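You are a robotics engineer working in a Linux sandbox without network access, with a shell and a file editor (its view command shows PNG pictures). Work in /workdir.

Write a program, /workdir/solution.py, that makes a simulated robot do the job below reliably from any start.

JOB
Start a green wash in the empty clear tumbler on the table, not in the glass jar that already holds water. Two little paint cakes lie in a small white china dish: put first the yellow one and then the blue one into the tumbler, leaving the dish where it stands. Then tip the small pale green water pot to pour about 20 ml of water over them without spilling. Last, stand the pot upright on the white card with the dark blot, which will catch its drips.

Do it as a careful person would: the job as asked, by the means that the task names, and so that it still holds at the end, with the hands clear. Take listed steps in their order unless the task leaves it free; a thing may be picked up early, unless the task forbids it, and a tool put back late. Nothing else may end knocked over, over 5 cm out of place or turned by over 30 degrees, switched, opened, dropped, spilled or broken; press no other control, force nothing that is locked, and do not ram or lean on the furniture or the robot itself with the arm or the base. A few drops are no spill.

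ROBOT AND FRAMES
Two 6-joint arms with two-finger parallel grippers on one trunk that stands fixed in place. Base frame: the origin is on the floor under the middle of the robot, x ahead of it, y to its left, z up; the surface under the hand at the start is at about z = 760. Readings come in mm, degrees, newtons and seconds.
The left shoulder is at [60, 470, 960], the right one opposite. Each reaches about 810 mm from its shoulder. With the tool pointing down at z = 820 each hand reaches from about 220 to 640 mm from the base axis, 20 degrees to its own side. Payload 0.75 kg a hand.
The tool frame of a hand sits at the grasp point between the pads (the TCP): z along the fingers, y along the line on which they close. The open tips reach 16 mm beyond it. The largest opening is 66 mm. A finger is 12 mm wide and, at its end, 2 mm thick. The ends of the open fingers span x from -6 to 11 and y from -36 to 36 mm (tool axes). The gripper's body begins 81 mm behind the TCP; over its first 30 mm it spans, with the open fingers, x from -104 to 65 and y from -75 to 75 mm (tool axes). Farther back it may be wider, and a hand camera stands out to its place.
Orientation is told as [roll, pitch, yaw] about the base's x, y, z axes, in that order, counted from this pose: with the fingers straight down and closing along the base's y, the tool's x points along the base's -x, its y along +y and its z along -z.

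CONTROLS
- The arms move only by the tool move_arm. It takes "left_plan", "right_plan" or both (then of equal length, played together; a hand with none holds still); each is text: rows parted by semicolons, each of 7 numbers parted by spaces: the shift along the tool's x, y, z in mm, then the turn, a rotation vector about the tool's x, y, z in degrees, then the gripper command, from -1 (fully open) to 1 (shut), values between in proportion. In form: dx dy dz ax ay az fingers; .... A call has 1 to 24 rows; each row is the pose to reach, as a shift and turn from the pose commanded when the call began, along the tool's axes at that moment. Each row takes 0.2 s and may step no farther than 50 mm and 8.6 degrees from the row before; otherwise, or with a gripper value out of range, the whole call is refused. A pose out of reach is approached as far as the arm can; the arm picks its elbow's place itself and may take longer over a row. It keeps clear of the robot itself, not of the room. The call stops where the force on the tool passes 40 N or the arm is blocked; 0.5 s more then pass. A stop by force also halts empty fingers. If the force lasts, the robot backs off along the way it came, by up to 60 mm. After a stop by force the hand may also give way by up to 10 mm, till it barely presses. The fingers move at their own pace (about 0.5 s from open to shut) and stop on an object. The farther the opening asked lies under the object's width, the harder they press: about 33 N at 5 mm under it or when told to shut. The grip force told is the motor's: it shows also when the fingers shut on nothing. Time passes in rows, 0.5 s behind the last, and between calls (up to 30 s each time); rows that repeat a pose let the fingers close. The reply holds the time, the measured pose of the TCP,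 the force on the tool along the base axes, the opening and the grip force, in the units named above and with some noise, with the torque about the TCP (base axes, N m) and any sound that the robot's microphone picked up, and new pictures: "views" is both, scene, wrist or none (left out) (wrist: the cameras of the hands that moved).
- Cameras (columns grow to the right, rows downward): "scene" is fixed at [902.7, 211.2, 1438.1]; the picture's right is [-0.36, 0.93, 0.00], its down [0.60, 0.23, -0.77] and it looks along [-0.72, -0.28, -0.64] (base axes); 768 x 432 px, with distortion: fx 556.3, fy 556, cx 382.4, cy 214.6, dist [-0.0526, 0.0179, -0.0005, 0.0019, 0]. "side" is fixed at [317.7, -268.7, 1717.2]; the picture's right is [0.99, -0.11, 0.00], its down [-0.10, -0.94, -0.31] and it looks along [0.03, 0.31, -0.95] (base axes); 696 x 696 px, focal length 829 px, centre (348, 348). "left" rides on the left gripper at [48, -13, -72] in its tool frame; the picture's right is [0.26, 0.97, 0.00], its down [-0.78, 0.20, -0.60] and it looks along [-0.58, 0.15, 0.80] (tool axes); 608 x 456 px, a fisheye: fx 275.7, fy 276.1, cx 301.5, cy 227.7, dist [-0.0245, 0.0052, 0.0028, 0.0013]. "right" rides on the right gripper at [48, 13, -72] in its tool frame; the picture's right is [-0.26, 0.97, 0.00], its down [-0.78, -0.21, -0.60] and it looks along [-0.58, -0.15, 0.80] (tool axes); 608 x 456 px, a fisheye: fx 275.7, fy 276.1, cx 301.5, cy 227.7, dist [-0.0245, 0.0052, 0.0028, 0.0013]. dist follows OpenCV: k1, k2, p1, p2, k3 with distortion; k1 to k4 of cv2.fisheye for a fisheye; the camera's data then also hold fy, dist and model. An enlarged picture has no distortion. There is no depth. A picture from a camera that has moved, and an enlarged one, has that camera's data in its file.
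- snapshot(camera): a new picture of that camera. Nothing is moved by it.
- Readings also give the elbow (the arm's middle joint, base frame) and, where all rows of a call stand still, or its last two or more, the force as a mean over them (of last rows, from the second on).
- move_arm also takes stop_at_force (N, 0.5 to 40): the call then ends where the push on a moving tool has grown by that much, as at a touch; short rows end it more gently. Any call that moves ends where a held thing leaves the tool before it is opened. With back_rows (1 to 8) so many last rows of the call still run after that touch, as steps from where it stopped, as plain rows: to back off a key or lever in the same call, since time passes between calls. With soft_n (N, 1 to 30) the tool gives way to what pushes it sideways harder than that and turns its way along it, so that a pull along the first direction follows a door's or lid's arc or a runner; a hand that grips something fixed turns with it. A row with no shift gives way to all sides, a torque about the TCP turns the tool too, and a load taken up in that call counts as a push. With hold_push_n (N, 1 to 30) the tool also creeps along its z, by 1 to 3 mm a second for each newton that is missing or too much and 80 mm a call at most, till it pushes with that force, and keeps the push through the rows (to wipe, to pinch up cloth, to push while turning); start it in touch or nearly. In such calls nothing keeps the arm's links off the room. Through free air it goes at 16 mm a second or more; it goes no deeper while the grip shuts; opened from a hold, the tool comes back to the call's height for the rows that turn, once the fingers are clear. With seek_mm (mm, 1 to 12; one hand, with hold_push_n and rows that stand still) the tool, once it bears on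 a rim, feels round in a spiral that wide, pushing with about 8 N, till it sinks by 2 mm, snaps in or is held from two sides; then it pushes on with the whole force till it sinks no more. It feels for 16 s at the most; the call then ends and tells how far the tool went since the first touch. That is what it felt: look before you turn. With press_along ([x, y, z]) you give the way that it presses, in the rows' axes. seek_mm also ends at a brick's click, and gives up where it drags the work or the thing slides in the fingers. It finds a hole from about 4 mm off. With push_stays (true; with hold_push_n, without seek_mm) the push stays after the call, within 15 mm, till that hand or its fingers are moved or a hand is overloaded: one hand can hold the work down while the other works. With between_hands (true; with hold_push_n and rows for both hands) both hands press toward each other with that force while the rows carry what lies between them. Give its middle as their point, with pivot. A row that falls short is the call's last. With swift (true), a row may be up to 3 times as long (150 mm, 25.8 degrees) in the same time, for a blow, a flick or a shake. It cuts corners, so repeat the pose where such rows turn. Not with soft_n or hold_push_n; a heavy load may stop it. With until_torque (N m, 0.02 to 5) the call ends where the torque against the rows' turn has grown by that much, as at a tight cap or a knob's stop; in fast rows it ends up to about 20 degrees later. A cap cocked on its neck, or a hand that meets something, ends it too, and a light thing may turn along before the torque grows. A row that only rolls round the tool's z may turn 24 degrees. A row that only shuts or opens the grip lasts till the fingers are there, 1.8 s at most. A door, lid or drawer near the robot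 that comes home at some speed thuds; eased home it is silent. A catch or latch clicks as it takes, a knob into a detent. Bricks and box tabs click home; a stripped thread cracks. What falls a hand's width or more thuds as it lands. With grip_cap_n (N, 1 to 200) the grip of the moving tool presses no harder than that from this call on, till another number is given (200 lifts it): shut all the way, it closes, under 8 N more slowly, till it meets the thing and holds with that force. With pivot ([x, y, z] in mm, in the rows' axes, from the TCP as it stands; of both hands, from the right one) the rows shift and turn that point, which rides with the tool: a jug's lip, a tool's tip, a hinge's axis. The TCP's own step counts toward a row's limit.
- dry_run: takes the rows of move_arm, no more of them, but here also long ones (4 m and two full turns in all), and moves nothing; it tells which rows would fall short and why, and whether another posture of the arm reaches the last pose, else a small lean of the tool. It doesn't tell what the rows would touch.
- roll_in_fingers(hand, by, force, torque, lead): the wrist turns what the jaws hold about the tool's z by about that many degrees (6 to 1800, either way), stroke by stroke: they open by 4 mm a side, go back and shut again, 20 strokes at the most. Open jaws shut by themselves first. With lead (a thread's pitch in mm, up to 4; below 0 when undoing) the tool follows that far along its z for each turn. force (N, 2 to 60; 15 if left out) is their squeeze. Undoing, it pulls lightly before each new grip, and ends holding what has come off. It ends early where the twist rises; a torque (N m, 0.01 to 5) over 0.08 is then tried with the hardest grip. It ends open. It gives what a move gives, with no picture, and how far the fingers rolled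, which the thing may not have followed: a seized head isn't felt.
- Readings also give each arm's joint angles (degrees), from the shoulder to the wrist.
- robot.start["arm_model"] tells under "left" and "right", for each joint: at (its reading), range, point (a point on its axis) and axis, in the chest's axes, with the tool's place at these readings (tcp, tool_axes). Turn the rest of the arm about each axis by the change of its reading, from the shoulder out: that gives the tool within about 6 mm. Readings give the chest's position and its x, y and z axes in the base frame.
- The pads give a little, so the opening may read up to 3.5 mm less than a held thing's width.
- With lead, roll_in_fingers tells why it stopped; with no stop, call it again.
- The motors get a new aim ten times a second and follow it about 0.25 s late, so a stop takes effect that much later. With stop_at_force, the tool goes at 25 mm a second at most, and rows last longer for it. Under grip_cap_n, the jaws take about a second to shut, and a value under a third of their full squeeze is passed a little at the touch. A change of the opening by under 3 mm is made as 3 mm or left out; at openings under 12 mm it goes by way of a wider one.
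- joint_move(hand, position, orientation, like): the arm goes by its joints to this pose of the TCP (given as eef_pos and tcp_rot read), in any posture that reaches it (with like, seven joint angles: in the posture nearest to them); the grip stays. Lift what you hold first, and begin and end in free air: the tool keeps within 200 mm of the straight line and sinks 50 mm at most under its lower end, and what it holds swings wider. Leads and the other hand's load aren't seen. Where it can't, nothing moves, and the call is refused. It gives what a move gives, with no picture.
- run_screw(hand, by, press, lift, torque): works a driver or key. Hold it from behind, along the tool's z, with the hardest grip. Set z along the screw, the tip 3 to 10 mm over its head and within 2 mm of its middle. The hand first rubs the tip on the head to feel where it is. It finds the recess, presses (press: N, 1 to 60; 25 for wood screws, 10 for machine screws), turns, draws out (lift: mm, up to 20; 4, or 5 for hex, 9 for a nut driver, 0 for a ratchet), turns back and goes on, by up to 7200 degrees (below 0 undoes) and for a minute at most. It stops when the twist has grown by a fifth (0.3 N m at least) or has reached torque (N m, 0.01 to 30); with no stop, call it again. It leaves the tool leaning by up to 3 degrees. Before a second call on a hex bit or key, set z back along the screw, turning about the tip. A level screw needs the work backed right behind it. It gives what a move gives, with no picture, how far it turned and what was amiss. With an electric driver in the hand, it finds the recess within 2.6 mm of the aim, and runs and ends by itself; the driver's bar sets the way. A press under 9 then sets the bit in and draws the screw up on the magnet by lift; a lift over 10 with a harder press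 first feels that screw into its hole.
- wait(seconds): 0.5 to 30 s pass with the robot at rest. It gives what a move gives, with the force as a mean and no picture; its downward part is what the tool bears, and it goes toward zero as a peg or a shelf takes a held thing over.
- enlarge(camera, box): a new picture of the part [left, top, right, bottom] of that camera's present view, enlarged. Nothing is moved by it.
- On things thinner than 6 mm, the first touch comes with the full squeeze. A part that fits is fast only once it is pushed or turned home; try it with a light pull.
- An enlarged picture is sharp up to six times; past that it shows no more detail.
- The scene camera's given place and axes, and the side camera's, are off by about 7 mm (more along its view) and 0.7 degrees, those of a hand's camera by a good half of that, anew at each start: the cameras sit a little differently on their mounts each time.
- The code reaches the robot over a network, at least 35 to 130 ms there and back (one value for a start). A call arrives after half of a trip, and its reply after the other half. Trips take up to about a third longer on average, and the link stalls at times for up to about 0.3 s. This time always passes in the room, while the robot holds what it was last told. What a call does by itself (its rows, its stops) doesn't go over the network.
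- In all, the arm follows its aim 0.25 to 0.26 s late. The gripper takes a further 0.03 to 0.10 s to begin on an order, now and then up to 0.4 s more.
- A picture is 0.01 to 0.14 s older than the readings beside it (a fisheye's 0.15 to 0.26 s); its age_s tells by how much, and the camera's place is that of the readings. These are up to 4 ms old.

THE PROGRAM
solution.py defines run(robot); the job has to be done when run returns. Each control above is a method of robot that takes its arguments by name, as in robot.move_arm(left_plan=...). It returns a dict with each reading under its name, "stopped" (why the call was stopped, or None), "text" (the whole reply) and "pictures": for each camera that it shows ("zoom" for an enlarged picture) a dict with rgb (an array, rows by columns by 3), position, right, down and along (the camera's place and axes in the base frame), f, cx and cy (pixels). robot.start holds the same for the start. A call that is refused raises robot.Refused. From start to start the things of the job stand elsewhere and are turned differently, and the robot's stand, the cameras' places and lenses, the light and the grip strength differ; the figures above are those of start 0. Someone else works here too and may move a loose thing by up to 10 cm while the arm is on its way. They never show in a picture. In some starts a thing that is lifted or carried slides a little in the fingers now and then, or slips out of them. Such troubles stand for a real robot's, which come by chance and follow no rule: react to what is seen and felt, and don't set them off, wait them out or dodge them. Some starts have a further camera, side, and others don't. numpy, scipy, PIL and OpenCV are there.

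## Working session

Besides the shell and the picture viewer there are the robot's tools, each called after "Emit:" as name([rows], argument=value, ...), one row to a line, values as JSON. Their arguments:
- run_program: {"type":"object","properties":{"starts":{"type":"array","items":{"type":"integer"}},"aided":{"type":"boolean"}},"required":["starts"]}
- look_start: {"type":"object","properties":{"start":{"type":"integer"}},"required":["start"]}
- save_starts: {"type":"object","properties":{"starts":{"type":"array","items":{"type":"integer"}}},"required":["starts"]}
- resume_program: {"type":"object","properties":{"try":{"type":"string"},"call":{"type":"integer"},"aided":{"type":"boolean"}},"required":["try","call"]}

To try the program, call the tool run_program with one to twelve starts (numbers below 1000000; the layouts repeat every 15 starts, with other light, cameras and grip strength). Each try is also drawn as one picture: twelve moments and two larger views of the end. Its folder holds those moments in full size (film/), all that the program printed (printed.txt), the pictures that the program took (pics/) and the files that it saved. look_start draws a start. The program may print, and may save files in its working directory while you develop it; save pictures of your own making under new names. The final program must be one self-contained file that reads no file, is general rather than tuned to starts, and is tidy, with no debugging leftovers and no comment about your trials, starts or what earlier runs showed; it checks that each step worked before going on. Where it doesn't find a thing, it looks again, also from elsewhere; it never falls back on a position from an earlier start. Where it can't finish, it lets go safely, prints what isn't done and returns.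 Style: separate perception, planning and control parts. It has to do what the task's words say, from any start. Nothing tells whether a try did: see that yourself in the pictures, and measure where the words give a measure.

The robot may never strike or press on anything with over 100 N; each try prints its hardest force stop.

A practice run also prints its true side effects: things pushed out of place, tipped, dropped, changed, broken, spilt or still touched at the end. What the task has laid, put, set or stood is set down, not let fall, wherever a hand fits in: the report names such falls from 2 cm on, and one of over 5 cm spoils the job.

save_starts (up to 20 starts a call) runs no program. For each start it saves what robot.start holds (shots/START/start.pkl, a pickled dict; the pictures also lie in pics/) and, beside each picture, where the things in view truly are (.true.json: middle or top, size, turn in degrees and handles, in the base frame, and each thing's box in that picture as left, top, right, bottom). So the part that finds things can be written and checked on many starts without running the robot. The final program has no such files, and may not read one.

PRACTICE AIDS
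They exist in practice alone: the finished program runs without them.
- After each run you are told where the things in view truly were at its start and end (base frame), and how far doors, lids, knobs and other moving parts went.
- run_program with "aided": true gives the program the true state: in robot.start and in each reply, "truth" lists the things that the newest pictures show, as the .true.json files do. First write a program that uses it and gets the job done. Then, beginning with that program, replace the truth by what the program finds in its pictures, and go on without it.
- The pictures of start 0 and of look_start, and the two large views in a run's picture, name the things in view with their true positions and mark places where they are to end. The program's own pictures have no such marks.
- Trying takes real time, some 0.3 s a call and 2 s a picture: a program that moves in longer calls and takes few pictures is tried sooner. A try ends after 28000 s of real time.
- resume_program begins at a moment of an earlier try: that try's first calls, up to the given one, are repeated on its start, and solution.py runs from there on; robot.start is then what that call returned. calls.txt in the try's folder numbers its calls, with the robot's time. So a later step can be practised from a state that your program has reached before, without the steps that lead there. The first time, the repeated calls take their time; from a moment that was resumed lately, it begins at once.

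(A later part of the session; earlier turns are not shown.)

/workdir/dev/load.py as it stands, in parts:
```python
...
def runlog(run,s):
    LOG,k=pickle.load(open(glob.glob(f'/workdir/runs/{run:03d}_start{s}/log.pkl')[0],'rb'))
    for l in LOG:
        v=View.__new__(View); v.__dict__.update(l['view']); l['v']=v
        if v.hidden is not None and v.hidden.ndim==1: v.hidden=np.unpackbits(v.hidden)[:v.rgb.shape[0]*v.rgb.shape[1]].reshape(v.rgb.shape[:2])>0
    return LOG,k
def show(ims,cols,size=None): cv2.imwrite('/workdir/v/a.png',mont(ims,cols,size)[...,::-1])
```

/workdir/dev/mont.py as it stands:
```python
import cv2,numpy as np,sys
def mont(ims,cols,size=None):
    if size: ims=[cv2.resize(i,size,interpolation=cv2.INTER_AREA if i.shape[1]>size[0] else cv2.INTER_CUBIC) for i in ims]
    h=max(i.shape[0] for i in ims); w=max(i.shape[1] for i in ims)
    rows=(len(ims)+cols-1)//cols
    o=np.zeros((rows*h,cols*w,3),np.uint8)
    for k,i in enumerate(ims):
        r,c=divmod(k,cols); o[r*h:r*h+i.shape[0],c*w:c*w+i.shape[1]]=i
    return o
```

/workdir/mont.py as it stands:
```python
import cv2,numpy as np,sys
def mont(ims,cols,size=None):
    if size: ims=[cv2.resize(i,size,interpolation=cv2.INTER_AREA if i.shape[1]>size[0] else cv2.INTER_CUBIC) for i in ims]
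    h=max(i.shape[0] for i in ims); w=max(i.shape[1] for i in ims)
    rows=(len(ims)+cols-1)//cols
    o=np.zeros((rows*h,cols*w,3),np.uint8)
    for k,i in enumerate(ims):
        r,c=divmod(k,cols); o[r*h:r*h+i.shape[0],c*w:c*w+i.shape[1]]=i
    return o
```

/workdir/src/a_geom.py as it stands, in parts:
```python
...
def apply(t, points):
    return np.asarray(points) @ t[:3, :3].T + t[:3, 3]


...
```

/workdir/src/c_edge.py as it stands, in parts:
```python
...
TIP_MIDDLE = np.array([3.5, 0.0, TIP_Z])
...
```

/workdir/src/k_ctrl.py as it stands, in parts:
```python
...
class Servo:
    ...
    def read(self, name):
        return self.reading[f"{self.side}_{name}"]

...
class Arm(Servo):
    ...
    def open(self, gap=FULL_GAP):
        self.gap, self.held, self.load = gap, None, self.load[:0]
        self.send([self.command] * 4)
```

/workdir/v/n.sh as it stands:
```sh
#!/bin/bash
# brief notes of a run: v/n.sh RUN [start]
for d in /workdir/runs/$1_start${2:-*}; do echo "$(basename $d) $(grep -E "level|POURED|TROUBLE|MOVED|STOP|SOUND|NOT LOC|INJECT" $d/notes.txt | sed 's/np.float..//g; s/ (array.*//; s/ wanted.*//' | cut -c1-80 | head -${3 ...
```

Emit:
run_program(starts=[87,88,89,90,91,92,93,94,95,96,97,98])

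```text
start 87: the program ran to its end; ended at 379 s after 198 calls; force stops 1, the hardest at 40 N; side effects: none; picture: runs/052_start87/film.png
truly, at the start (base frame, mm): lemon yellow cake middle [470.0, 151.0, 768.0], turned -90.0 degrees; spare rinsing glass middle [354.0, 78.0, 806.0], turned 122.0 degrees; cobalt blue cake middle [480.0, 140.0, 776.0], turned -92.0 degrees; celadon water pot middle [461.0, -47.0, 787.0], turned -78.0 degrees; blotted card middle [395.0, -182.0, 761.0], turned -162.0 degrees; china tinting dish middle [475.0, 150.0, 772.0], turned -90.0 degrees
truly, at the end (base frame, mm): lemon yellow cake middle [354.0, 77.0, 776.0], turned 128.0 degrees; spare rinsing glass middle [354.0, 78.0, 806.0], turned 122.0 degrees; cobalt blue cake middle [342.0, 93.0, 781.0], turned 130.0 degrees; celadon water pot middle [395.0, -181.0, 789.0], turned -62.0 degrees; blotted card middle [395.0, -182.0, 761.0], turned -162.0 degrees; embosser lever middle [667.0, -460.0, 969.0], turned to -0.0 degrees (shut 0.0, open 50.0)
truly, parts that move: right ribbon tab turns from 0 (shut) to 50 (open) degrees: -1 at the start, -1 to -1 on the way, -1 at the end; embosser lever turns from 0 (shut) to 50 (open) degrees: -0 at the start, -0 to -0 on the way, -0 at the end; left ribbon tab turns from 0 (shut) to 50 (open) degrees: -0 at the start, -0 to -0 on the way, -0 at the end; embossing die slides from 0 (shut) to 12 (open) mm: 0 at the start, 0 to 0 on the way, 0 at the end
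Trying again: the left arm was stopped: stopped in row 4 (left hand): the force on the tool passed its limit at 40 N (the readings are from after the stop); the commanded pose is now the measured one.
Done: both cakes and about 19 ml of water are in the tumbler, and the pot is on the card.

start 88: the program ran to its end; ended at 369 s after 186 calls; force stops 0; side effects: none; picture: runs/052_start88/film.png
truly, at the start (base frame, mm): lemon yellow cake middle [420.0, 201.0, 768.0], turned -90.0 degrees; spare rinsing glass middle [470.0, 67.0, 806.0], turned 87.0 degrees; cobalt blue cake middle [430.0, 190.0, 776.0], turned -92.0 degrees; celadon water pot middle [487.0, -86.0, 787.0], turned -178.0 degrees; blotted card middle [329.0, -6.0, 761.0], turned 97.0 degrees; china tinting dish middle [425.0, 200.0, 772.0], turned -90.0 degrees
truly, at the end (base frame, mm): lemon yellow cake middle [465.0, 72.0, 776.0], turned -44.0 degrees; spare rinsing glass middle [470.0, 67.0, 806.0], turned 88.0 degrees; cobalt blue cake middle [482.0, 60.0, 780.0], turned 136.0 degrees; celadon water pot middle [330.0, -7.0, 789.0], turned -150.0 degrees; blotted card middle [329.0, -6.0, 761.0], turned 97.0 degrees; embosser lever middle [617.0, -410.0, 969.0], turned to -0.0 degrees (shut 0.0, open 50.0); china tinting dish middle [425.0, 200.0, 772.0], turned -90.0 degrees; watercolour block middle [582.0, 535.0, 765.0], turned -87.0 degrees
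truly, parts that move: right ribbon tab turns from 0 (shut) to 50 (open) degrees: -1 at the start, -1 to -1 on the way, -1 at the end; embosser lever turns from 0 (shut) to 50 (open) degrees: -0 at the start, -0 to -0 on the way, -0 at the end; embossing die slides from 0 (shut) to 12 (open) mm: 0 at the start, 0 to 0 on the way, 0 at the end; left ribbon tab turns from 0 (shut) to 50 (open) degrees: -0 at the start, -0 to -0 on the way, -0 at the end
Done: both cakes and about 21 ml of water are in the tumbler, and the pot is on the card.

start 89: the program ran to its end; ended at 362 s after 185 calls; force stops 0; side effects: none; picture: runs/052_start89/film.png
truly, at the start (base frame, mm): lemon yellow cake middle [370.0, 151.0, 768.0], turned -90.0 degrees; spare rinsing glass middle [337.0, 39.0, 806.0], turned -178.0 degrees; cobalt blue cake middle [380.0, 140.0, 776.0], turned -92.0 degrees; celadon water pot middle [418.0, -74.0, 787.0], turned 123.0 degrees; blotted card middle [284.0, -89.0, 761.0], turned -21.0 degrees; china tinting dish middle [375.0, 150.0, 772.0], turned -90.0 degrees; quill pen middle [534.0, 189.0, 763.0], turned -91.0 degrees; brown pencil stub middle [546.0, 183.0, 762.0], turned -92.0 degrees; fine red brush middle [559.0, 189.0, 761.0], turned -91.0 degrees; dip pen middle [575.0, 178.0, 764.0], turned -90.0 degrees; natural sponge middle [625.0, 275.0, 779.0]; slant palette middle [626.0, 183.0, 772.0], turned -90.0 degrees; cut glass dish middle [625.0, 278.0, 774.0], turned -90.0 degrees; gamboge lump middle [636.0, 170.0, 776.0], turned -90.0 degrees; wooden cover middle [625.0, 181.0, 763.0], turned -90.0 degrees; brass hook middle [689.0, 189.0, 812.0], turned to -0.0 degrees (shut 0.0, open 80.0)
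truly, at the end (base frame, mm): lemon yellow cake middle [349.0, 52.0, 776.0], turned -84.0 degrees; spare rinsing glass middle [337.0, 39.0, 806.0], turned -178.0 degrees; cobalt blue cake middle [335.0, 23.0, 776.0], turned 103.0 degrees; celadon water pot middle [285.0, -87.0, 789.0], turned 136.0 degrees; blotted card middle [284.0, -89.0, 761.0], turned -21.0 degrees; embosser lever middle [567.0, -460.0, 969.0], turned to -0.0 degrees (shut 0.0, open 50.0); watercolour block middle [532.0, 485.0, 765.0], turned -87.0 degrees; embossing die middle [632.0, -460.0, 817.0], slid to 0.0 (shut 0.0, open 12.0)
truly, parts that move: brass hook turns from 0 (shut) to 80 (open) degrees: -0 at the start, -0 to -0 on the way, -0 at the end; right ribbon tab turns from 0 (shut) to 50 (open) degrees: -1 at the start, -1 to -1 on the way, -1 at the end; embosser lever turns from 0 (shut) to 50 (open) degrees: -0 at the start, -0 to -0 on the way, -0 at the end; embossing die slides from 0 (shut) to 12 (open) mm: 0 at the start, 0 to 0 on the way, 0 at the end; left ribbon tab turns from 0 (shut) to 50 (open) degrees: -0 at the start, -0 to -0 on the way, -0 at the end
Done: both cakes and about 20 ml of water are in the tumbler, and the pot is on the card.

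start 90: the program ran to its end; ended at 417 s after 212 calls; force stops 0; side effects: none; picture: runs/052_start90/film.png
truly, at the start (base frame, mm): lemon yellow cake middle [420.0, 201.0, 768.0], turned -90.0 degrees; spare rinsing glass middle [483.0, -3.0, 806.0], turned 97.0 degrees; cobalt blue cake middle [431.0, 190.0, 776.0], turned -92.0 degrees; celadon water pot middle [471.0, -132.0, 787.0], turned 164.0 degrees; blotted card middle [375.0, -214.0, 761.0], turned 95.0 degrees; china tinting dish middle [425.0, 200.0, 772.0], turned -90.0 degrees
truly, at the end (base frame, mm): lemon yellow cake middle [493.0, -9.0, 776.0], turned 126.0 degrees; spare rinsing glass middle [483.0, -3.0, 806.0], turned 97.0 degrees; cobalt blue cake middle [491.0, -12.0, 784.0], turned 133.0 degrees; celadon water pot middle [373.0, -208.0, 789.0], turned 164.0 degrees; blotted card middle [375.0, -214.0, 761.0], turned 95.0 degrees; embosser lever middle [617.0, -410.0, 969.0], turned to -0.0 degrees (shut 0.0, open 50.0); china tinting dish middle [425.0, 200.0, 772.0], turned -90.0 degrees; watercolour block middle [582.0, 535.0, 765.0], turned -87.0 degrees
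truly, parts that move: right ribbon tab turns from 0 (shut) to 50 (open) degrees: -1 at the start, -1 to -1 on the way, -1 at the end; embosser lever turns from 0 (shut) to 50 (open) degrees: -0 at the start, -0 to -0 on the way, -0 at the end; embossing die slides from 0 (shut) to 12 (open) mm: 0 at the start, 0 to 0 on the way, 0 at the end; left ribbon tab turns from 0 (shut) to 50 (open) degrees: -0 at the start, -0 to -0 on the way, -0 at the end
Trying again: the right arm was stopped: stopped in row 7 (right hand): the held thing left the tool; the commanded pose is now the measured one.
Done: both cakes and about 19 ml of water are in the tumbler, and the pot is on the card.

start 91: the program ran to its end; ended at 376 s after 189 calls; force stops 0; side effects: none; picture: runs/052_start91/film.png
truly, at the start (base frame, mm): lemon yellow cake middle [520.0, 201.0, 768.0], turned -90.0 degrees; spare rinsing glass middle [419.0, 74.0, 806.0], turned 163.0 degrees; cobalt blue cake middle [531.0, 190.0, 776.0], turned -92.0 degrees; celadon water pot middle [530.0, -172.0, 787.0], turned -67.0 degrees; blotted card middle [411.0, -115.0, 761.0], turned 119.0 degrees; china tinting dish middle [525.0, 200.0, 772.0], turned -90.0 degrees; trial card middle [633.0, -135.0, 761.0], turned -94.0 degrees
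truly, at the end (base frame, mm): lemon yellow cake middle [416.0, 77.0, 776.0], turned 132.0 degrees; spare rinsing glass middle [419.0, 74.0, 806.0], turned 163.0 degrees; cobalt blue cake middle [416.0, 77.0, 784.0], turned 133.0 degrees; celadon water pot middle [410.0, -112.0, 789.0], turned -53.0 degrees; blotted card middle [411.0, -115.0, 761.0], turned 119.0 degrees
truly, parts that move: right ribbon tab turns from 0 (shut) to 50 (open) degrees: -1 at the start, -1 to -1 on the way, -1 at the end; supply drawer slides from 0 (shut) to 320 (open) mm: 0 at the start, 0 to 0 on the way, 0 at the end; embosser lever turns from 0 (shut) to 50 (open) degrees: -0 at the start, -0 to -0 on the way, -0 at the end; embossing die slides from 0 (shut) to 12 (open) mm: 0 at the start, 0 to 0 on the way, 0 at the end
Done: both cakes and about 20 ml of water are in the tumbler, and the pot is on the card.

start 92: the program ran to its end; ended at 384 s after 193 calls; force stops 0; side effects: none; picture: runs/052_start92/film.png
truly, at the start (base frame, mm): lemon yellow cake middle [370.0, 151.0, 768.0], turned -90.0 degrees; spare rinsing glass middle [338.0, 45.0, 806.0], turned -76.0 degrees; cobalt blue cake middle [380.0, 140.0, 776.0], turned -92.0 degrees; celadon water pot middle [440.0, -54.0, 787.0], turned -117.0 degrees; blotted card middle [351.0, -229.0, 761.0], turned 147.0 degrees; china tinting dish middle [375.0, 150.0, 772.0], turned -90.0 degrees; quill pen middle [534.0, 189.0, 763.0], turned -91.0 degrees; brown pencil stub middle [546.0, 183.0, 762.0], turned -92.0 degrees; fine red brush middle [559.0, 189.0, 761.0], turned -91.0 degrees; dip pen middle [575.0, 178.0, 764.0], turned -90.0 degrees
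truly, at the end (base frame, mm): lemon yellow cake middle [340.0, 53.0, 776.0], turned -53.0 degrees; spare rinsing glass middle [338.0, 45.0, 806.0], turned -76.0 degrees; cobalt blue cake middle [327.0, 39.0, 776.0], turned 137.0 degrees; celadon water pot middle [353.0, -228.0, 789.0], turned -116.0 degrees; blotted card middle [351.0, -229.0, 761.0], turned 147.0 degrees; embosser lever middle [567.0, -460.0, 969.0], turned to -0.0 degrees (shut 0.0, open 50.0); watercolour block middle [532.0, 485.0, 765.0], turned -87.0 degrees; mop brush middle [485.0, 720.0, 765.0], turned 88.0 degrees; embossing die middle [632.0, -460.0, 817.0], slid to 0.0 (shut 0.0, open 12.0)
truly, parts that move: right ribbon tab turns from 0 (shut) to 50 (open) degrees: -1 at the start, -1 to -1 on the way, -1 at the end; embosser lever turns from 0 (shut) to 50 (open) degrees: -0 at the start, -0 to -0 on the way, -0 at the end; embossing die slides from 0 (shut) to 12 (open) mm: 0 at the start, 0 to 0 on the way, 0 at the end; left ribbon tab turns from 0 (shut) to 50 (open) degrees: -0 at the start, -0 to -0 on the way, -0 at the end; brass hook turns from 0 (shut) to 80 (open) degrees: -0 at the start, -0 to -0 on the way, -0 at the end
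Done: both cakes and about 22 ml of water are in the tumbler, and the pot is on the card.

start 93: the program ran to its end; ended at 349 s after 183 calls; force stops 0; side effects: none; picture: runs/052_start93/film.png
truly, at the start (base frame, mm): lemon yellow cake middle [370.0, 351.0, 768.0], turned -90.0 degrees; spare rinsing glass middle [286.0, 230.0, 806.0], turned -23.0 degrees; cobalt blue cake middle [380.0, 340.0, 776.0], turned -92.0 degrees; celadon water pot middle [438.0, 167.0, 787.0], turned 112.0 degrees; blotted card middle [304.0, 30.0, 761.0], turned 27.0 degrees; embosser lever middle [567.0, -260.0, 969.0], turned to -0.0 degrees (shut 0.0, open 50.0); china tinting dish middle [375.0, 350.0, 772.0], turned -90.0 degrees
truly, at the end (base frame, mm): spare rinsing glass middle [286.0, 230.0, 806.0], turned -23.0 degrees; celadon water pot middle [304.0, 31.0, 789.0], turned 81.0 degrees; blotted card middle [304.0, 30.0, 761.0], turned 27.0 degrees; china tinting dish middle [377.0, 349.0, 772.0], turned -86.0 degrees; embosser lever middle [567.0, -260.0, 969.0], turned to -0.0 degrees (shut 0.0, open 50.0); quill pen middle [534.0, 389.0, 763.0], turned -91.0 degrees; brown pencil stub middle [546.0, 383.0, 762.0], turned -92.0 degrees; fine red brush middle [559.0, 389.0, 761.0], turned -91.0 degrees; dip pen middle [575.0, 378.0, 764.0], turned -90.0 degrees
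truly, parts that move: embosser lever turns from 0 (shut) to 50 (open) degrees: -0 at the start, -0 to -0 on the way, -0 at the end; right ribbon tab turns from 0 (shut) to 50 (open) degrees: -1 at the start, -1 to -1 on the way, -1 at the end; embossing die slides from 0 (shut) to 12 (open) mm: 0 at the start, 0 to 0 on the way, 0 at the end; left ribbon tab turns from 0 (shut) to 50 (open) degrees: -0 at the start, -0 to -0 on the way, -0 at the end
Done: both cakes and about 18 ml of water are in the tumbler, and the pot is on the card.

start 94: the program ran to its end; ended at 411 s after 199 calls; force stops 0; side effects: none; picture: runs/052_start94/film.png
truly, at the start (base frame, mm): lemon yellow cake middle [470.0, 201.0, 768.0], turned -90.0 degrees; spare rinsing glass middle [539.0, 85.0, 806.0], turned 69.0 degrees; cobalt blue cake middle [481.0, 190.0, 776.0], turned -92.0 degrees; celadon water pot middle [511.0, -57.0, 787.0], turned -82.0 degrees; blotted card middle [417.0, -103.0, 761.0], turned -112.0 degrees; china tinting dish middle [475.0, 200.0, 772.0], turned -90.0 degrees; quill pen middle [634.0, 239.0, 763.0], turned -91.0 degrees
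truly, at the end (base frame, mm): spare rinsing glass middle [539.0, 85.0, 806.0], turned 69.0 degrees; cobalt blue cake middle [535.0, 85.0, 783.0], turned 110.0 degrees; celadon water pot middle [417.0, -106.0, 789.0], turned -85.0 degrees; blotted card middle [417.0, -103.0, 761.0], turned -112.0 degrees; embosser lever middle [667.0, -410.0, 969.0], turned to -0.0 degrees (shut 0.0, open 50.0)
truly, parts that move: right ribbon tab turns from 0 (shut) to 50 (open) degrees: -1 at the start, -1 to -1 on the way, -1 at the end; embosser lever turns from 0 (shut) to 50 (open) degrees: -0 at the start, -0 to -0 on the way, -0 at the end; embossing die slides from 0 (shut) to 12 (open) mm: 0 at the start, 0 to 0 on the way, 0 at the end; left ribbon tab turns from 0 (shut) to 50 (open) degrees: -0 at the start, -0 to -0 on the way, -0 at the end; brass hook turns from 0 (shut) to 80 (open) degrees: -0 at the start, -0 to -0 on the way, -0 at the end
Done: both cakes and about 21 ml of water are in the tumbler, and the pot is on the card.

start 95: the program ran to its end; ended at 369 s after 192 calls; force stops 0; side effects: none; picture: runs/052_start95/film.png
truly, at the start (base frame, mm): lemon yellow cake middle [420.0, 201.0, 768.0], turned -90.0 degrees; spare rinsing glass middle [493.0, 3.0, 806.0], turned -166.0 degrees; cobalt blue cake middle [430.0, 190.0, 776.0], turned -92.0 degrees; celadon water pot middle [488.0, -94.0, 787.0], turned -113.0 degrees; blotted card middle [371.0, -165.0, 761.0], turned -111.0 degrees; china tinting dish middle [425.0, 200.0, 772.0], turned -90.0 degrees; quill pen middle [584.0, 239.0, 763.0], turned -91.0 degrees; brown pencil stub middle [596.0, 233.0, 762.0], turned -92.0 degrees; fine red brush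 middle [609.0, 239.0, 761.0], turned -91.0 degrees; dip pen middle [625.0, 228.0, 764.0], turned -90.0 degrees
truly, at the end (base frame, mm): lemon yellow cake middle [490.0, -13.0, 776.0], turned -31.0 degrees; spare rinsing glass middle [493.0, 3.0, 806.0], turned -166.0 degrees; cobalt blue cake middle [504.0, 2.0, 776.0], turned 150.0 degrees; celadon water pot middle [372.0, -163.0, 789.0], turned -109.0 degrees; blotted card middle [371.0, -165.0, 761.0], turned -111.0 degrees; embosser lever middle [617.0, -410.0, 969.0], turned to -0.0 degrees (shut 0.0, open 50.0); watercolour block middle [582.0, 535.0, 765.0], turned -87.0 degrees; china tinting dish middle [425.0, 200.0, 772.0], turned -90.0 degrees
truly, parts that move: right ribbon tab turns from 0 (shut) to 50 (open) degrees: -1 at the start, -1 to -1 on the way, -1 at the end; embossing die slides from 0 (shut) to 12 (open) mm: 0 at the start, 0 to 0 on the way, 0 at the end; embosser lever turns from 0 (shut) to 50 (open) degrees: -0 at the start, -0 to -0 on the way, -0 at the end; left ribbon tab turns from 0 (shut) to 50 (open) degrees: -0 at the start, -0 to -0 on the way, -0 at the end; brass hook turns from 0 (shut) to 80 (open) degrees: -0 at the start, -0 to -0 on the way, -0 at the end
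Done: both cakes and about 20 ml of water are in the tumbler, and the pot is on the card.

start 96: the program ran to its end; ended at 358 s after 185 calls; force stops 0; side effects: none; picture: runs/052_start96/film.png
truly, at the start (base frame, mm): lemon yellow cake middle [420.0, 201.0, 768.0], turned -90.0 degrees; spare rinsing glass middle [451.0, 80.0, 806.0], turned 120.0 degrees; cobalt blue cake middle [431.0, 190.0, 776.0], turned -92.0 degrees; celadon water pot middle [492.0, -29.0, 787.0], turned -85.0 degrees; blotted card middle [343.0, -131.0, 761.0], turned 143.0 degrees; china tinting dish middle [425.0, 200.0, 772.0], turned -90.0 degrees; quill pen middle [584.0, 239.0, 763.0], turned -91.0 degrees; brown pencil stub middle [596.0, 233.0, 762.0], turned -92.0 degrees; fine red brush middle [609.0, 239.0, 761.0], turned -91.0 degrees; dip pen middle [625.0, 228.0, 764.0], turned -90.0 degrees
truly, at the end (base frame, mm): lemon yellow cake middle [444.0, 85.0, 776.0], turned -19.0 degrees; spare rinsing glass middle [451.0, 80.0, 806.0], turned 120.0 degrees; cobalt blue cake middle [459.0, 98.0, 779.0], turned 158.0 degrees; celadon water pot middle [343.0, -128.0, 789.0], turned -71.0 degrees; blotted card middle [343.0, -131.0, 761.0], turned 143.0 degrees; embosser lever middle [617.0, -410.0, 969.0], turned to -0.0 degrees (shut 0.0, open 50.0); china tinting dish middle [425.0, 200.0, 772.0], turned -90.0 degrees; watercolour block middle [582.0, 535.0, 765.0], turned -87.0 degrees
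truly, parts that move: right ribbon tab turns from 0 (shut) to 50 (open) degrees: -1 at the start, -1 to -1 on the way, -1 at the end; left ribbon tab turns from 0 (shut) to 50 (open) degrees: -0 at the start, -0 to -0 on the way, -0 at the end; embosser lever turns from 0 (shut) to 50 (open) degrees: -0 at the start, -0 to -0 on the way, -0 at the end; embossing die slides from 0 (shut) to 12 (open) mm: 0 at the start, 0 to 0 on the way, 0 at the end
Done: both cakes and about 20 ml of water are in the tumbler, and the pot is on the card.

start 97: the program ran to its end; ended at 372 s after 194 calls; force stops 0; side effects: none; picture: runs/052_start97/film.png
truly, at the start (base frame, mm): lemon yellow cake middle [420.0, 201.0, 768.0], turned -90.0 degrees; spare rinsing glass middle [484.0, 50.0, 806.0], turned -140.0 degrees; cobalt blue cake middle [431.0, 190.0, 776.0], turned -92.0 degrees; celadon water pot middle [489.0, -167.0, 787.0], turned -155.0 degrees; blotted card middle [320.0, -171.0, 761.0], turned -130.0 degrees; china tinting dish middle [425.0, 200.0, 772.0], turned -90.0 degrees; trial card middle [600.0, -135.0, 761.0], turned -94.0 degrees
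truly, at the end (base frame, mm): lemon yellow cake middle [488.0, 53.0, 776.0], turned 6.0 degrees; spare rinsing glass middle [484.0, 50.0, 806.0], turned -140.0 degrees; cobalt blue cake middle [471.0, 40.0, 780.0], turned 175.0 degrees; celadon water pot middle [322.0, -170.0, 789.0], turned -147.0 degrees; blotted card middle [320.0, -171.0, 761.0], turned -130.0 degrees; embosser lever middle [617.0, -410.0, 969.0], turned to -0.0 degrees (shut 0.0, open 50.0); china tinting dish middle [423.0, 199.0, 772.0], turned -90.0 degrees; watercolour block middle [582.0, 535.0, 765.0], turned -87.0 degrees
truly, parts that move: right ribbon tab turns from 0 (shut) to 50 (open) degrees: -1 at the start, -1 to -1 on the way, -1 at the end; embosser lever turns from 0 (shut) to 50 (open) degrees: -0 at the start, -0 to -0 on the way, -0 at the end; embossing die slides from 0 (shut) to 12 (open) mm: 0 at the start, 0 to 0 on the way, 0 at the end; left ribbon tab turns from 0 (shut) to 50 (open) degrees: -0 at the start, -0 to -0 on the way, -0 at the end
Done: both cakes and about 20 ml of water are in the tumbler, and the pot is on the card.

start 98: the program ran to its end; ended at 371 s after 196 calls; force stops 0; side effects: none; picture: runs/052_start98/film.png
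truly, at the start (base frame, mm): lemon yellow cake middle [470.0, 151.0, 768.0], turned -90.0 degrees; spare rinsing glass middle [370.0, -6.0, 806.0], turned 5.0 degrees; cobalt blue cake middle [481.0, 140.0, 776.0], turned -92.0 degrees; celadon water pot middle [475.0, -142.0, 787.0], turned -93.0 degrees; blotted card middle [349.0, -144.0, 761.0], turned 94.0 degrees; china tinting dish middle [475.0, 150.0, 772.0], turned -90.0 degrees; quill pen middle [634.0, 189.0, 763.0], turned -91.0 degrees; trial card middle [561.0, -185.0, 761.0], turned -94.0 degrees; brown pencil stub middle [646.0, 183.0, 762.0], turned -92.0 degrees; fine red brush middle [659.0, 189.0, 761.0], turned -91.0 degrees
truly, at the end (base frame, mm): lemon yellow cake middle [369.0, -4.0, 776.0], turned 122.0 degrees; spare rinsing glass middle [370.0, -6.0, 806.0], turned 5.0 degrees; cobalt blue cake middle [358.0, 9.0, 782.0], turned 107.0 degrees; celadon water pot middle [349.0, -145.0, 789.0], turned -65.0 degrees; blotted card middle [349.0, -144.0, 761.0], turned 94.0 degrees; embosser lever middle [667.0, -460.0, 969.0], turned to -0.0 degrees (shut 0.0, open 50.0)
truly, parts that move: embosser lever turns from 0 (shut) to 50 (open) degrees: -0 at the start, -0 to -0 on the way, -0 at the end; right ribbon tab turns from 0 (shut) to 50 (open) degrees: -1 at the start, -1 to -1 on the way, -1 at the end; embossing die slides from 0 (shut) to 12 (open) mm: 0 at the start, 0 to 0 on the way, 0 at the end
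Done: both cakes and about 20 ml of water are in the tumbler, and the pot is on the card.
```

```bash
cd /workdir && v/n.sh 052 && cat v/t33.py && python v/t33.py 052
```

```text
052_start87 [39/16] STOP stopped in row 4 (left hand): the force on the tool passed its limi;[39/16] TROUBLE the left arm was stopped: stopped in row 4 (left hand): the forc;[106/53] level 35.83 0;[126/75] level 16.37 0;[126/75] POURED 19.45 fill 35.83 tilt 74.78 hb 5.02;
052_start88 [95/53] level 34.37 0;[115/75] level 13.51 0;[115/75] POURED 20.86 fill 34.37 tilt 77.08 hb 3.53;
052_start89 [92/53] level 35.54 0;[112/75] level 15.9 0;[112/75] POURED 19.63 fill 35.54 tilt 74.91 hb 4.63;
052_start90 [99/53] level 34.95 0;[107/59] STOP stopped in row 7 (right hand): the held thing left the tool; the c;[107/59] TROUBLE the right arm was stopped: stopped in row 7 (right hand): the h;[134/85] level 16.07 0;[134/85] POURED 18.88 fill 34.95 tilt 73.1 hb 3.67;
052_start91 [95/53] level 35.1 0;[116/75] level 14.91 0;[116/75] POURED 20.19 fill 35.1 tilt 74.88 hb 3.62;
052_start92 [101/53] level 34.52 0;[122/75] level 12.96 0;[122/75] POURED 21.56 fill 34.52 tilt 77.73 hb 3.35;
052_start93 [92/53] level 34.52 0;[111/75] level 16.25 0;[111/75] POURED 18.27 fill 34.52 tilt 76.95 hb 6.19;
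052_start94 [104/53] level 34.66 0;[127/75] level 13.85 0;[127/75] POURED 20.82 fill 34.66 tilt 76.46 hb 3.5;
052_start95 [100/53] level 35.39 0;[120/75] level 15.72 0;[120/75] POURED 19.67 fill 35.39 tilt 74.62 hb 4.26;
052_start96 [94/53] level 35.39 0;[114/75] level 14.98 0;[114/75] POURED 20.41 fill 35.39 tilt 74.98 hb 3.75;
052_start97 [101/53] level 35.1 0;[122/75] level 14.98 0;[122/75] POURED 20.12 fill 35.1 tilt 75.19 hb 3.88;
052_start98 [104/53] level 35.24 0;[125/75] level 15.59 0;[125/75] POURED 19.65 fill 35.24 tilt 76.27 hb 5.13;
exec(open('/workdir/dev/load.py').read())
import re
# independent re-measure of the water: the standing pot at the end
run=int(sys.argv[1])
for d in sorted(glob.glob(f'/workdir/runs/{run:03d}_start*')):
    s=int(d.split('start')[-1]); L,k=runlog(run,s); N=open(d+'/notes.txt').read()
    m=re.findall(r'POURED ([\d.]+) fill ([\d.]+)',N)
    if not m: print(s,'no pour'); continue
    m=m[-1]; p=re.findall(r'\[\d+/(\d+)\] pot \[ *([-\d.]+) +([-\d.]+) +760\. *\] tilt 0.0',N)[-1]
    z=L[int(p[0])-1]['v']; pot,sup=fit_pot(z,pose(on_table([float(p[1]),float(p[2])],1.3)),standing=True)
    w=water_left(z,pot); gaps=[x['gap'] for x in k['moves'] if x['gap']>35 and x['gap']<50 and x['stage'] in('pour','put_on_card')]
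    print(s,'program',m[0],'| standing',w and round(float(m[1])-w,1),'sup',round(sup,2),'| gap',min(gaps),max(gaps),'| maxF',max(np.linalg.norm(x['F']) for x in k['moves']).round())
87 program 19.45 | standing 18.9 sup 0.69 | gap 46.1 46.7 | maxF 39.0
88 program 20.86 | standing 20.6 sup 0.83 | gap 45.8 46.0 | maxF 34.0
89 program 19.63 | standing 19.8 sup 0.83 | gap 46.0 46.0 | maxF 24.0
90 program 18.88 | standing 19.2 sup 0.89 | gap 46.1 46.1 | maxF 35.0
91 program 20.19 | standing 20.3 sup 0.86 | gap 46.3 46.3 | maxF 29.0
92 program 21.56 | standing 20.9 sup 0.84 | gap 46.0 46.4 | maxF 26.0
93 program 18.27 | standing 19.9 sup 0.78 | gap 46.0 46.8 | maxF 28.0
94 program 20.82 | standing 20.2 sup 0.8 | gap 45.9 45.9 | maxF 34.0
95 program 19.67 | standing 19.5 sup 0.81 | gap 46.7 47.0 | maxF 38.0
96 program 20.41 | standing 20.3 sup 0.82 | gap 46.8 46.8 | maxF 32.0
97 program 20.12 | standing 20.0 sup 0.71 | gap 46.0 46.0 | maxF 37.0
98 program 19.65 | standing 19.7 sup 0.86 | gap 46.2 46.2 | maxF 33.0
```

View /workdir/runs/052_start93/film.png

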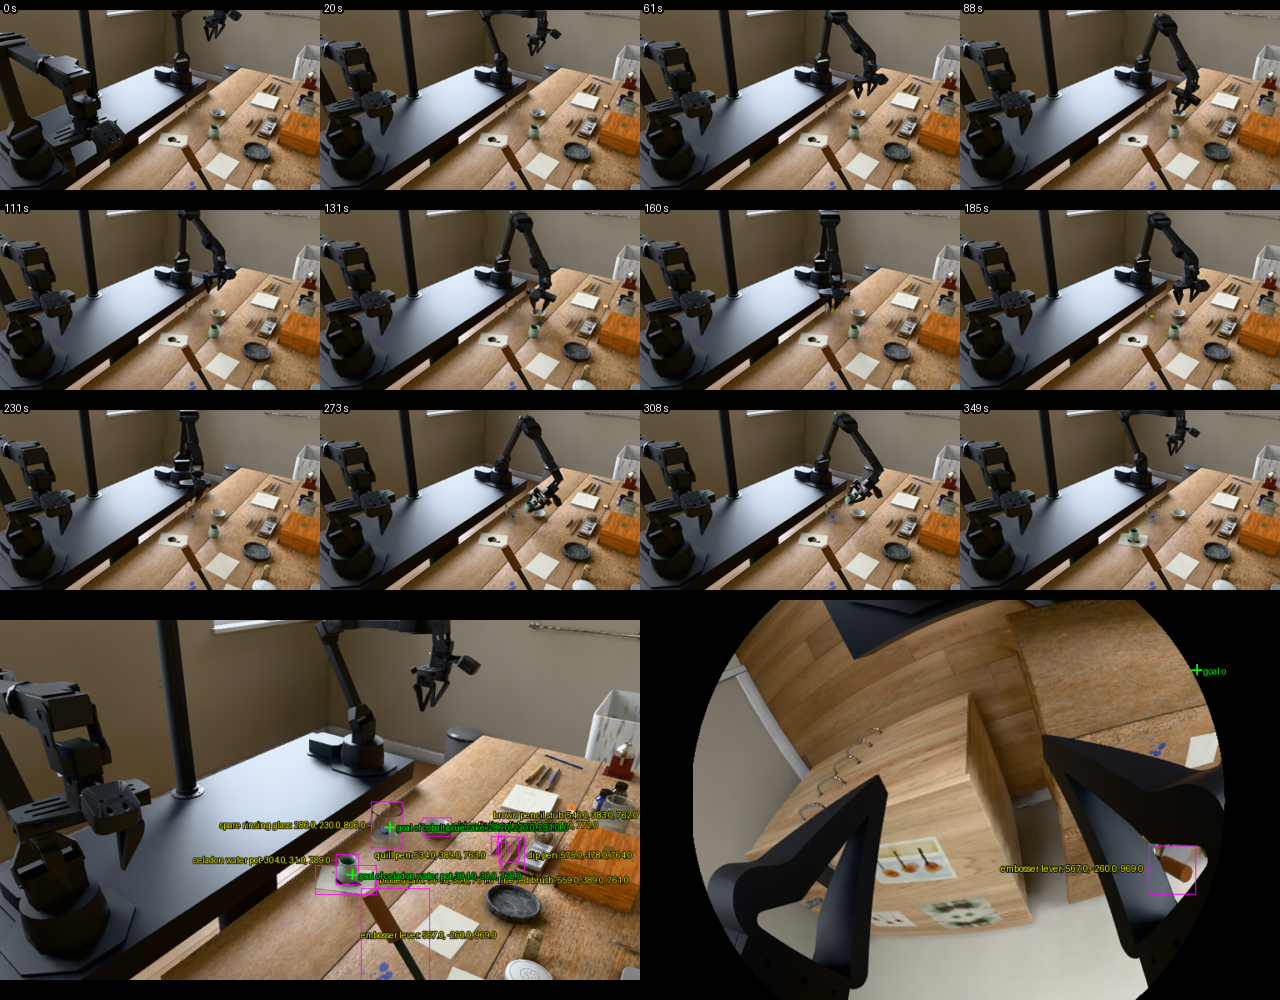

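```bash
cd /workdir && cat dev/load.py | head -60; grep -n -B6 -A6 "STOP" runs/052_start87/notes.txt | cut -c1-220; echo ------; grep -n -B8 -A14 "STOP" runs/052_start90/notes.txt | cut -c1-220; grep -n "paint " runs/052_start9[34]/notes.txt
```

```text
import sys,time,pickle,glob,os
sys.path.insert(0,'/workdir/dev')
from mont import mont
for _f in sorted(glob.glob('/workdir/src/*.py')): exec(compile(open(_f).read(),_f,'exec'))
np.set_printoptions(suppress=True,precision=2,linewidth=200)
STARTS=[0,3,7,12,14,19,20,26]
def rpose(r,h): return pose(r[h+'_eef_pos'],Rotation.from_euler('xyz',r[h+'_tcp_rot'],degrees=True).as_matrix()@TOOL_DOWN)
def getlog(s):
    L=pickle.load(open(f'/workdir/runs/007_start{s}/log.pkl','rb'))
    for l in L: l['v']=View(l['pic'])
    return L
def located(s):
    f=f'/workdir/v/loc{s}.pkl'; L=getlog(s)
    if not os.path.exists(f):
        for l in L:
            if not l['zoom']: l['v'].balance()
        t=time.time()
        hands=[[l['v'] for l in L if l['cam']==h and l['tag'] in('survey','start')][::-1] for h in('left','right')]
        M,placed=map_table([l['v'] for l in L if l['tag']=='clear'],hands); print(s,'map',len(placed),'of',6+sum(l['tag']=='clear' for l in L),round(time.time()-t,1))
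        for k,l in enumerate(L):
            v=l['v']
            if l['tag'].endswith('w'):
                ref=hands[l['cam']=='right'][0]; v.pose=v.told@inverse(ref.told)@ref.pose
                t=time.time();ok=M.locate(v); ok or print('   ',l['tag'],ok,getattr(v,'info',0),round(time.time()-t,1))
            if l['zoom']: p=L[k-1]['v']; v.pose=p.pose@inverse(p.told)@v.told; v.gain=p.gain
        pickle.dump([(l['v'].pose,l['v'].gain) for l in L],open(f,'wb'))
    for l,(p,g) in zip(L,pickle.load(open(f,'rb'))): l['v'].pose=p; l['v'].gain=g
    return L
def gettruth(s): return {t['name']:t for t in pickle.load(open(f'/workdir/runs/007_start{s}/log.pkl','rb'))[0]['read']['truth']}
from plot import plot
def runlog(run,s):
    LOG,k=pickle.load(open(glob.glob(f'/workdir/runs/{run:03d}_start{s}/log.pkl')[0],'rb'))
    for l in LOG:
        v=View.__new__(View); v.__dict__.update(l['view']); l['v']=v
        if v.hidden is not None and v.hidden.ndim==1: v.hidden=np.unpackbits(v.hidden)[:v.rgb.shape[0]*v.rgb.shape[1]].reshape(v.rgb.shape[:2])>0
    return LOG,k
def show(ims,cols,size=None): cv2.imwrite('/workdir/v/a.png',mont(ims,cols,size)[...,::-1])
26-[32/16] glide [514.21  85.69 767.77] miss [-1.46  0.92 -1.63] 0.35 F [-23.6, 18.9, 3.4]
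27-[33/16] glide [514.21  85.69 767.77] miss [ 1.51 -1.41  2.11] 0.46 F [-6.8, 4.5, -1.4]
28-[34/16] glide [514.21  85.69 767.77] miss [-1.11  0.51 -1.23] 0.22 F [10.7, -8.0, -1.5]
29-[35/16] glide [514.21  85.69 759.77] miss [ 0.68 -1.2   2.71] 0.21 F [-25.4, 17.8, 4.9]
30-[36/16] open 36.8 tips [515.13  84.4  762.17]
31-[38/16] open 65.6 tips [515.64  85.41 873.94]
32:[39/16] STOP stopped in row 4 (left hand): the force on the tool passed its limit at 40 N (the readings are from after the stop); the commanded pose is now the measured one
33-[39/16] TROUBLE the left arm was stopped: stopped in row 4 (left hand): the force on the tool passed its limit at 40 N (the readings are from after the stop); the commanded pose is now the measured one
34-[41/16] open 65.6 tips [513.83  86.59 878.35]
35-[41/16] RECOVERED
36-[44/18] rim white_edge [475.41 149.4 ] 36.97 0.93
37-[46/22] rim white_edge [475.63 149.14] 36.99 0.86
38-[46/22] cake yellow [470.16 150.44 767.51] long [0.01 1.   0.01] up [ 0.04 -0.01  1.  ] 0
------
84-[96/49] ===== pour clock 255.2 cpu 85.06
85-[99/53] pot [ 471.29 -131.51  760.  ] tilt 0.0 sup 0.86 from guess [ 0.26 -0.27  0.  ] 0.0
86-[99/53] level 34.95 0
87-[102/57] pot [ 471.24 -131.67  760.  ] tilt 0.0 sup 0.83 from guess [-0.05 -0.17  0.  ] 0.0
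88-[103/57] glide [ 471.77 -121.55  822.22] miss [-0.34 -1.19 -0.31] 0.43 F [3.7, 0.7, 5.5]
89-[104/59] pot [ 471.15 -131.82  760.  ] tilt 0.0 sup 0.9 from guess [-0.09 -0.14  0.  ] 0.0
90-[105/59] glide [ 471.68 -121.69  777.22] miss [-0.4  -0.42  0.56] 0.36 F [-13.9, -7.8, 6.9]
91-[106/59] shut 46.1 tips [ 473.11 -121.9   777.5 ]
92:[107/59] STOP stopped in row 7 (right hand): the held thing left the tool; the commanded pose is now the measured one
93-[107/59] TROUBLE the right arm was stopped: stopped in row 7 (right hand): the held thing left the tool; the commanded pose is now the measured one
94-[109/59] open 18.0 tips [ 472.9  -121.69  823.51]
95-[111/59] open 65.9 tips [ 472.12 -134.02  880.16]
96-[111/59] RECOVERED
97-[114/63] pot [ 470.69 -123.53  760.  ] tilt 0.0 sup 0.86 from guess [0.4 9.2 0. ] 0.0
98-[117/67] pot [ 470.66 -123.82  760.  ] tilt 0.0 sup 0.98 from guess [-0.03 -0.28  0.  ] 0.0
99-[118/67] glide [ 471.06 -113.68  822.22] miss [-0.68 -0.81 -0.42] 0.4 F [2.4, 0.0, 5.4]
100-[119/69] pot [ 470.53 -123.95  760.  ] tilt 0.0 sup 0.98 from guess [-0.13 -0.14  0.  ] 0.0
101-[120/69] glide [ 470.92 -113.82  777.22] miss [-0.55 -0.09  0.85] 0.21 F [-12.6, -7.1, 6.0]
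102-[121/69] shut 46.1 tips [ 471.71 -113.48  778.22]
103-[122/69] glide [ 471.71 -113.48  825.22] miss [-0.09 -0.73 -4.54] 0.36 F [-2.7, -0.7, -10.8]
104-[123/73] pot [ 471.44 -121.94  800.97] tilt 3.99 sup 0.77 from guess [-0.22 -0.41 -3.17] 3.96
105-[125/77] pot [465.58 -78.75 808.69] tilt 0.12 sup 0.91 from guess [-0.03 -0.33  0.22] 0.35
106-[126/77] glide [468.65 -70.27 871.22] miss [ 1.81  0.22 -1.63] 0.28 F [-1.6, -1.2, -11.0]
runs/052_start93/notes.txt:56:[62/31] paint yellow 381.43
runs/052_start93/notes.txt:81:[90/49] paint blue 389.58
runs/052_start94/notes.txt:59:[69/31] paint yellow 357.92
runs/052_start94/notes.txt:86:[101/49] paint blue 415.49
```

```bash
cd /workdir && cat > v/t70.py <<'E'
exec(open('/workdir/dev/load.py').read())
for run in (41,46,52):
  for d in sorted(glob.glob(f'/workdir/runs/{run:03d}_start*')):
    s=int(d.split('start')[-1]); _,k=pickle.load(open(d+'/log.pkl','rb'))
    M=k['moves']; F=np.array([np.linalg.norm(m['F']) for m in M]); i=F.argmax(); m=M[i]
    el=np.array([m['after'][2] for m in M])
    st=[(j,m['before'][2].round(),m['after'][2].round(),apply(m['pose'],TIP_MIDDLE).round()) for j,m in enumerate(M) if m['stopped'] and 'force' in m['stopped']]
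    print(run,s,'lay',s%15,'maxF',F[i].round(),'move',i,m['stage'],m['side'],'elbow',m['after'][2].round(),'tips',apply(m['pose'],TIP_MIDDLE).round(),'min elbow',el.min().round(),'at',el.argmin(),st)
E
python v/t70.py
cat > v/t71.py <<'E'
exec(open('/workdir/dev/load.py').read())
ims=[]
for s in (93,94,90,87):
    L,k=runlog(52,s)
    z=[l for l in L if l['tag']=='zoom' and l['stage']=='<lambda>'][-1]; ims.append(z['v'].rgb)
    z=[l for l in L if l['tag']=='fixed' and l['v'].camera=='scene'][-1]; v=z['v']
    ims.append(cv2.resize(v.rgb[60:330,200:560],None,fx=2,fy=2))
show(ims,4,(400,320))
E
python v/t71.py
```

```text
41 60 lay 0 maxF 36.0 move 88 <lambda> left elbow 45.0 tips [484.  -6. 879.] min elbow 37.0 at 79 []
41 61 lay 1 maxF 32.0 move 70 <lambda> left elbow 44.0 tips [602. 219. 899.] min elbow 35.0 at 34 []
41 62 lay 2 maxF 28.0 move 68 <lambda> left elbow 64.0 tips [457. 144. 881.] min elbow 61.0 at 67 []
41 63 lay 3 maxF 21.0 move 108 put_on_card left elbow 69.0 tips [301.  23. 815.] min elbow 68.0 at 115 []
41 64 lay 4 maxF 37.0 move 60 <lambda> left elbow 37.0 tips [539.  80. 828.] min elbow 28.0 at 110 []
41 65 lay 5 maxF 37.0 move 64 <lambda> left elbow 43.0 tips [495.   1. 880.] min elbow 32.0 at 60 []
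41 66 lay 6 maxF 31.0 move 95 pour right elbow 55.0 tips [464. -24. 896.] min elbow 40.0 at 93 []
41 67 lay 7 maxF 38.0 move 85 <lambda> left elbow 42.0 tips [482.  53. 861.] min elbow 30.0 at 53 []
41 68 lay 8 maxF 30.0 move 64 <lambda> left elbow 42.0 tips [369.  -5. 880.] min elbow 35.0 at 34 []
41 69 lay 9 maxF 34.0 move 64 <lambda> left elbow 36.0 tips [401. -13. 885.] min elbow 36.0 at 63 []
41 70 lay 10 maxF 36.0 move 86 <lambda> left elbow 40.0 tips [405.  13. 866.] min elbow 32.0 at 96 []
41 71 lay 11 maxF 35.0 move 96 <lambda> left elbow 45.0 tips [485.   1. 879.] min elbow 25.0 at 34 []
46 72 lay 12 maxF 34.0 move 35 <lambda> left elbow 34.0 tips [515.  89. 888.] min elbow 32.0 at 33 [(34, np.float64(32.0), np.float64(33.0), array([515.,  89., 888.]))]
46 73 lay 13 maxF 34.0 move 60 <lambda> left elbow 43.0 tips [471.  68. 881.] min elbow 30.0 at 59 []
46 74 lay 14 maxF 27.0 move 76 <lambda> left elbow 69.0 tips [335.  41. 883.] min elbow 65.0 at 64 []
46 75 lay 0 maxF 35.0 move 50 <lambda> left elbow 45.0 tips [482.  -0. 864.] min elbow 37.0 at 49 []
46 76 lay 1 maxF 29.0 move 83 <lambda> left elbow 48.0 tips [473.  91. 883.] min elbow 37.0 at 35 []
46 77 lay 2 maxF 31.0 move 118 pour left elbow 41.0 tips [472.  60. 995.] min elbow 41.0 at 118 []
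46 78 lay 3 maxF 21.0 move 109 put_on_card left elbow 71.0 tips [298.  23. 826.] min elbow 67.0 at 88 []
46 79 lay 4 maxF 34.0 move 59 <lambda> left elbow 33.0 tips [537.  83. 868.] min elbow 29.0 at 84 []
46 80 lay 5 maxF 38.0 move 92 <lambda> left elbow 41.0 tips [496.   2. 878.] min elbow 32.0 at 87 []
46 81 lay 6 maxF 35.0 move 93 pour right elbow 40.0 tips [460. -62. 876.] min elbow 40.0 at 93 []
46 82 lay 7 maxF 37.0 move 62 <lambda> left elbow 40.0 tips [487.  50. 880.] min elbow 26.0 at 95 []
46 86 lay 11 maxF 36.0 move 55 <lambda> left elbow 43.0 tips [484.   2. 864.] min elbow 37.0 at 54 []
52 87 lay 12 maxF 39.0 move 78 <lambda> left elbow 39.0 tips [520.  74. 898.] min elbow 32.0 at 36 [(38, np.float64(32.0), np.float64(34.0), array([514.,  87., 878.]))]
52 88 lay 13 maxF 34.0 move 60 <lambda> left elbow 43.0 tips [473.  69. 882.] min elbow 32.0 at 59 []
52 89 lay 14 maxF 24.0 move 63 <lambda> left elbow 67.0 tips [458. 141. 879.] min elbow 67.0 at 64 []
52 90 lay 0 maxF 35.0 move 62 <lambda> left elbow 36.0 tips [483.  -1. 866.] min elbow 30.0 at 90 []
52 91 lay 1 maxF 29.0 move 79 <lambda> left elbow 51.0 tips [474.  94. 882.] min elbow 37.0 at 33 []
52 92 lay 2 maxF 26.0 move 70 <lambda> left elbow 59.0 tips [440.  98. 882.] min elbow 56.0 at 69 []
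52 93 lay 3 maxF 28.0 move 118 put_on_card left elbow 59.0 tips [290.  24. 786.] min elbow 56.0 at 114 []
52 94 lay 4 maxF 34.0 move 67 <lambda> left elbow 45.0 tips [538.  84. 879.] min elbow 27.0 at 98 []
52 95 lay 5 maxF 38.0 move 92 <lambda> left elbow 39.0 tips [495.   5. 861.] min elbow 32.0 at 91 []
52 96 lay 6 maxF 32.0 move 92 pour right elbow 42.0 tips [458. -68. 876.] min elbow 42.0 at 92 []
52 97 lay 7 maxF 37.0 move 96 <lambda> left elbow 39.0 tips [490.  48. 881.] min elbow 25.0 at 60 []
52 98 lay 8 maxF 33.0 move 61 <lambda> left elbow 45.0 tips [367.  -6. 866.] min elbow 36.0 at 34 []
```

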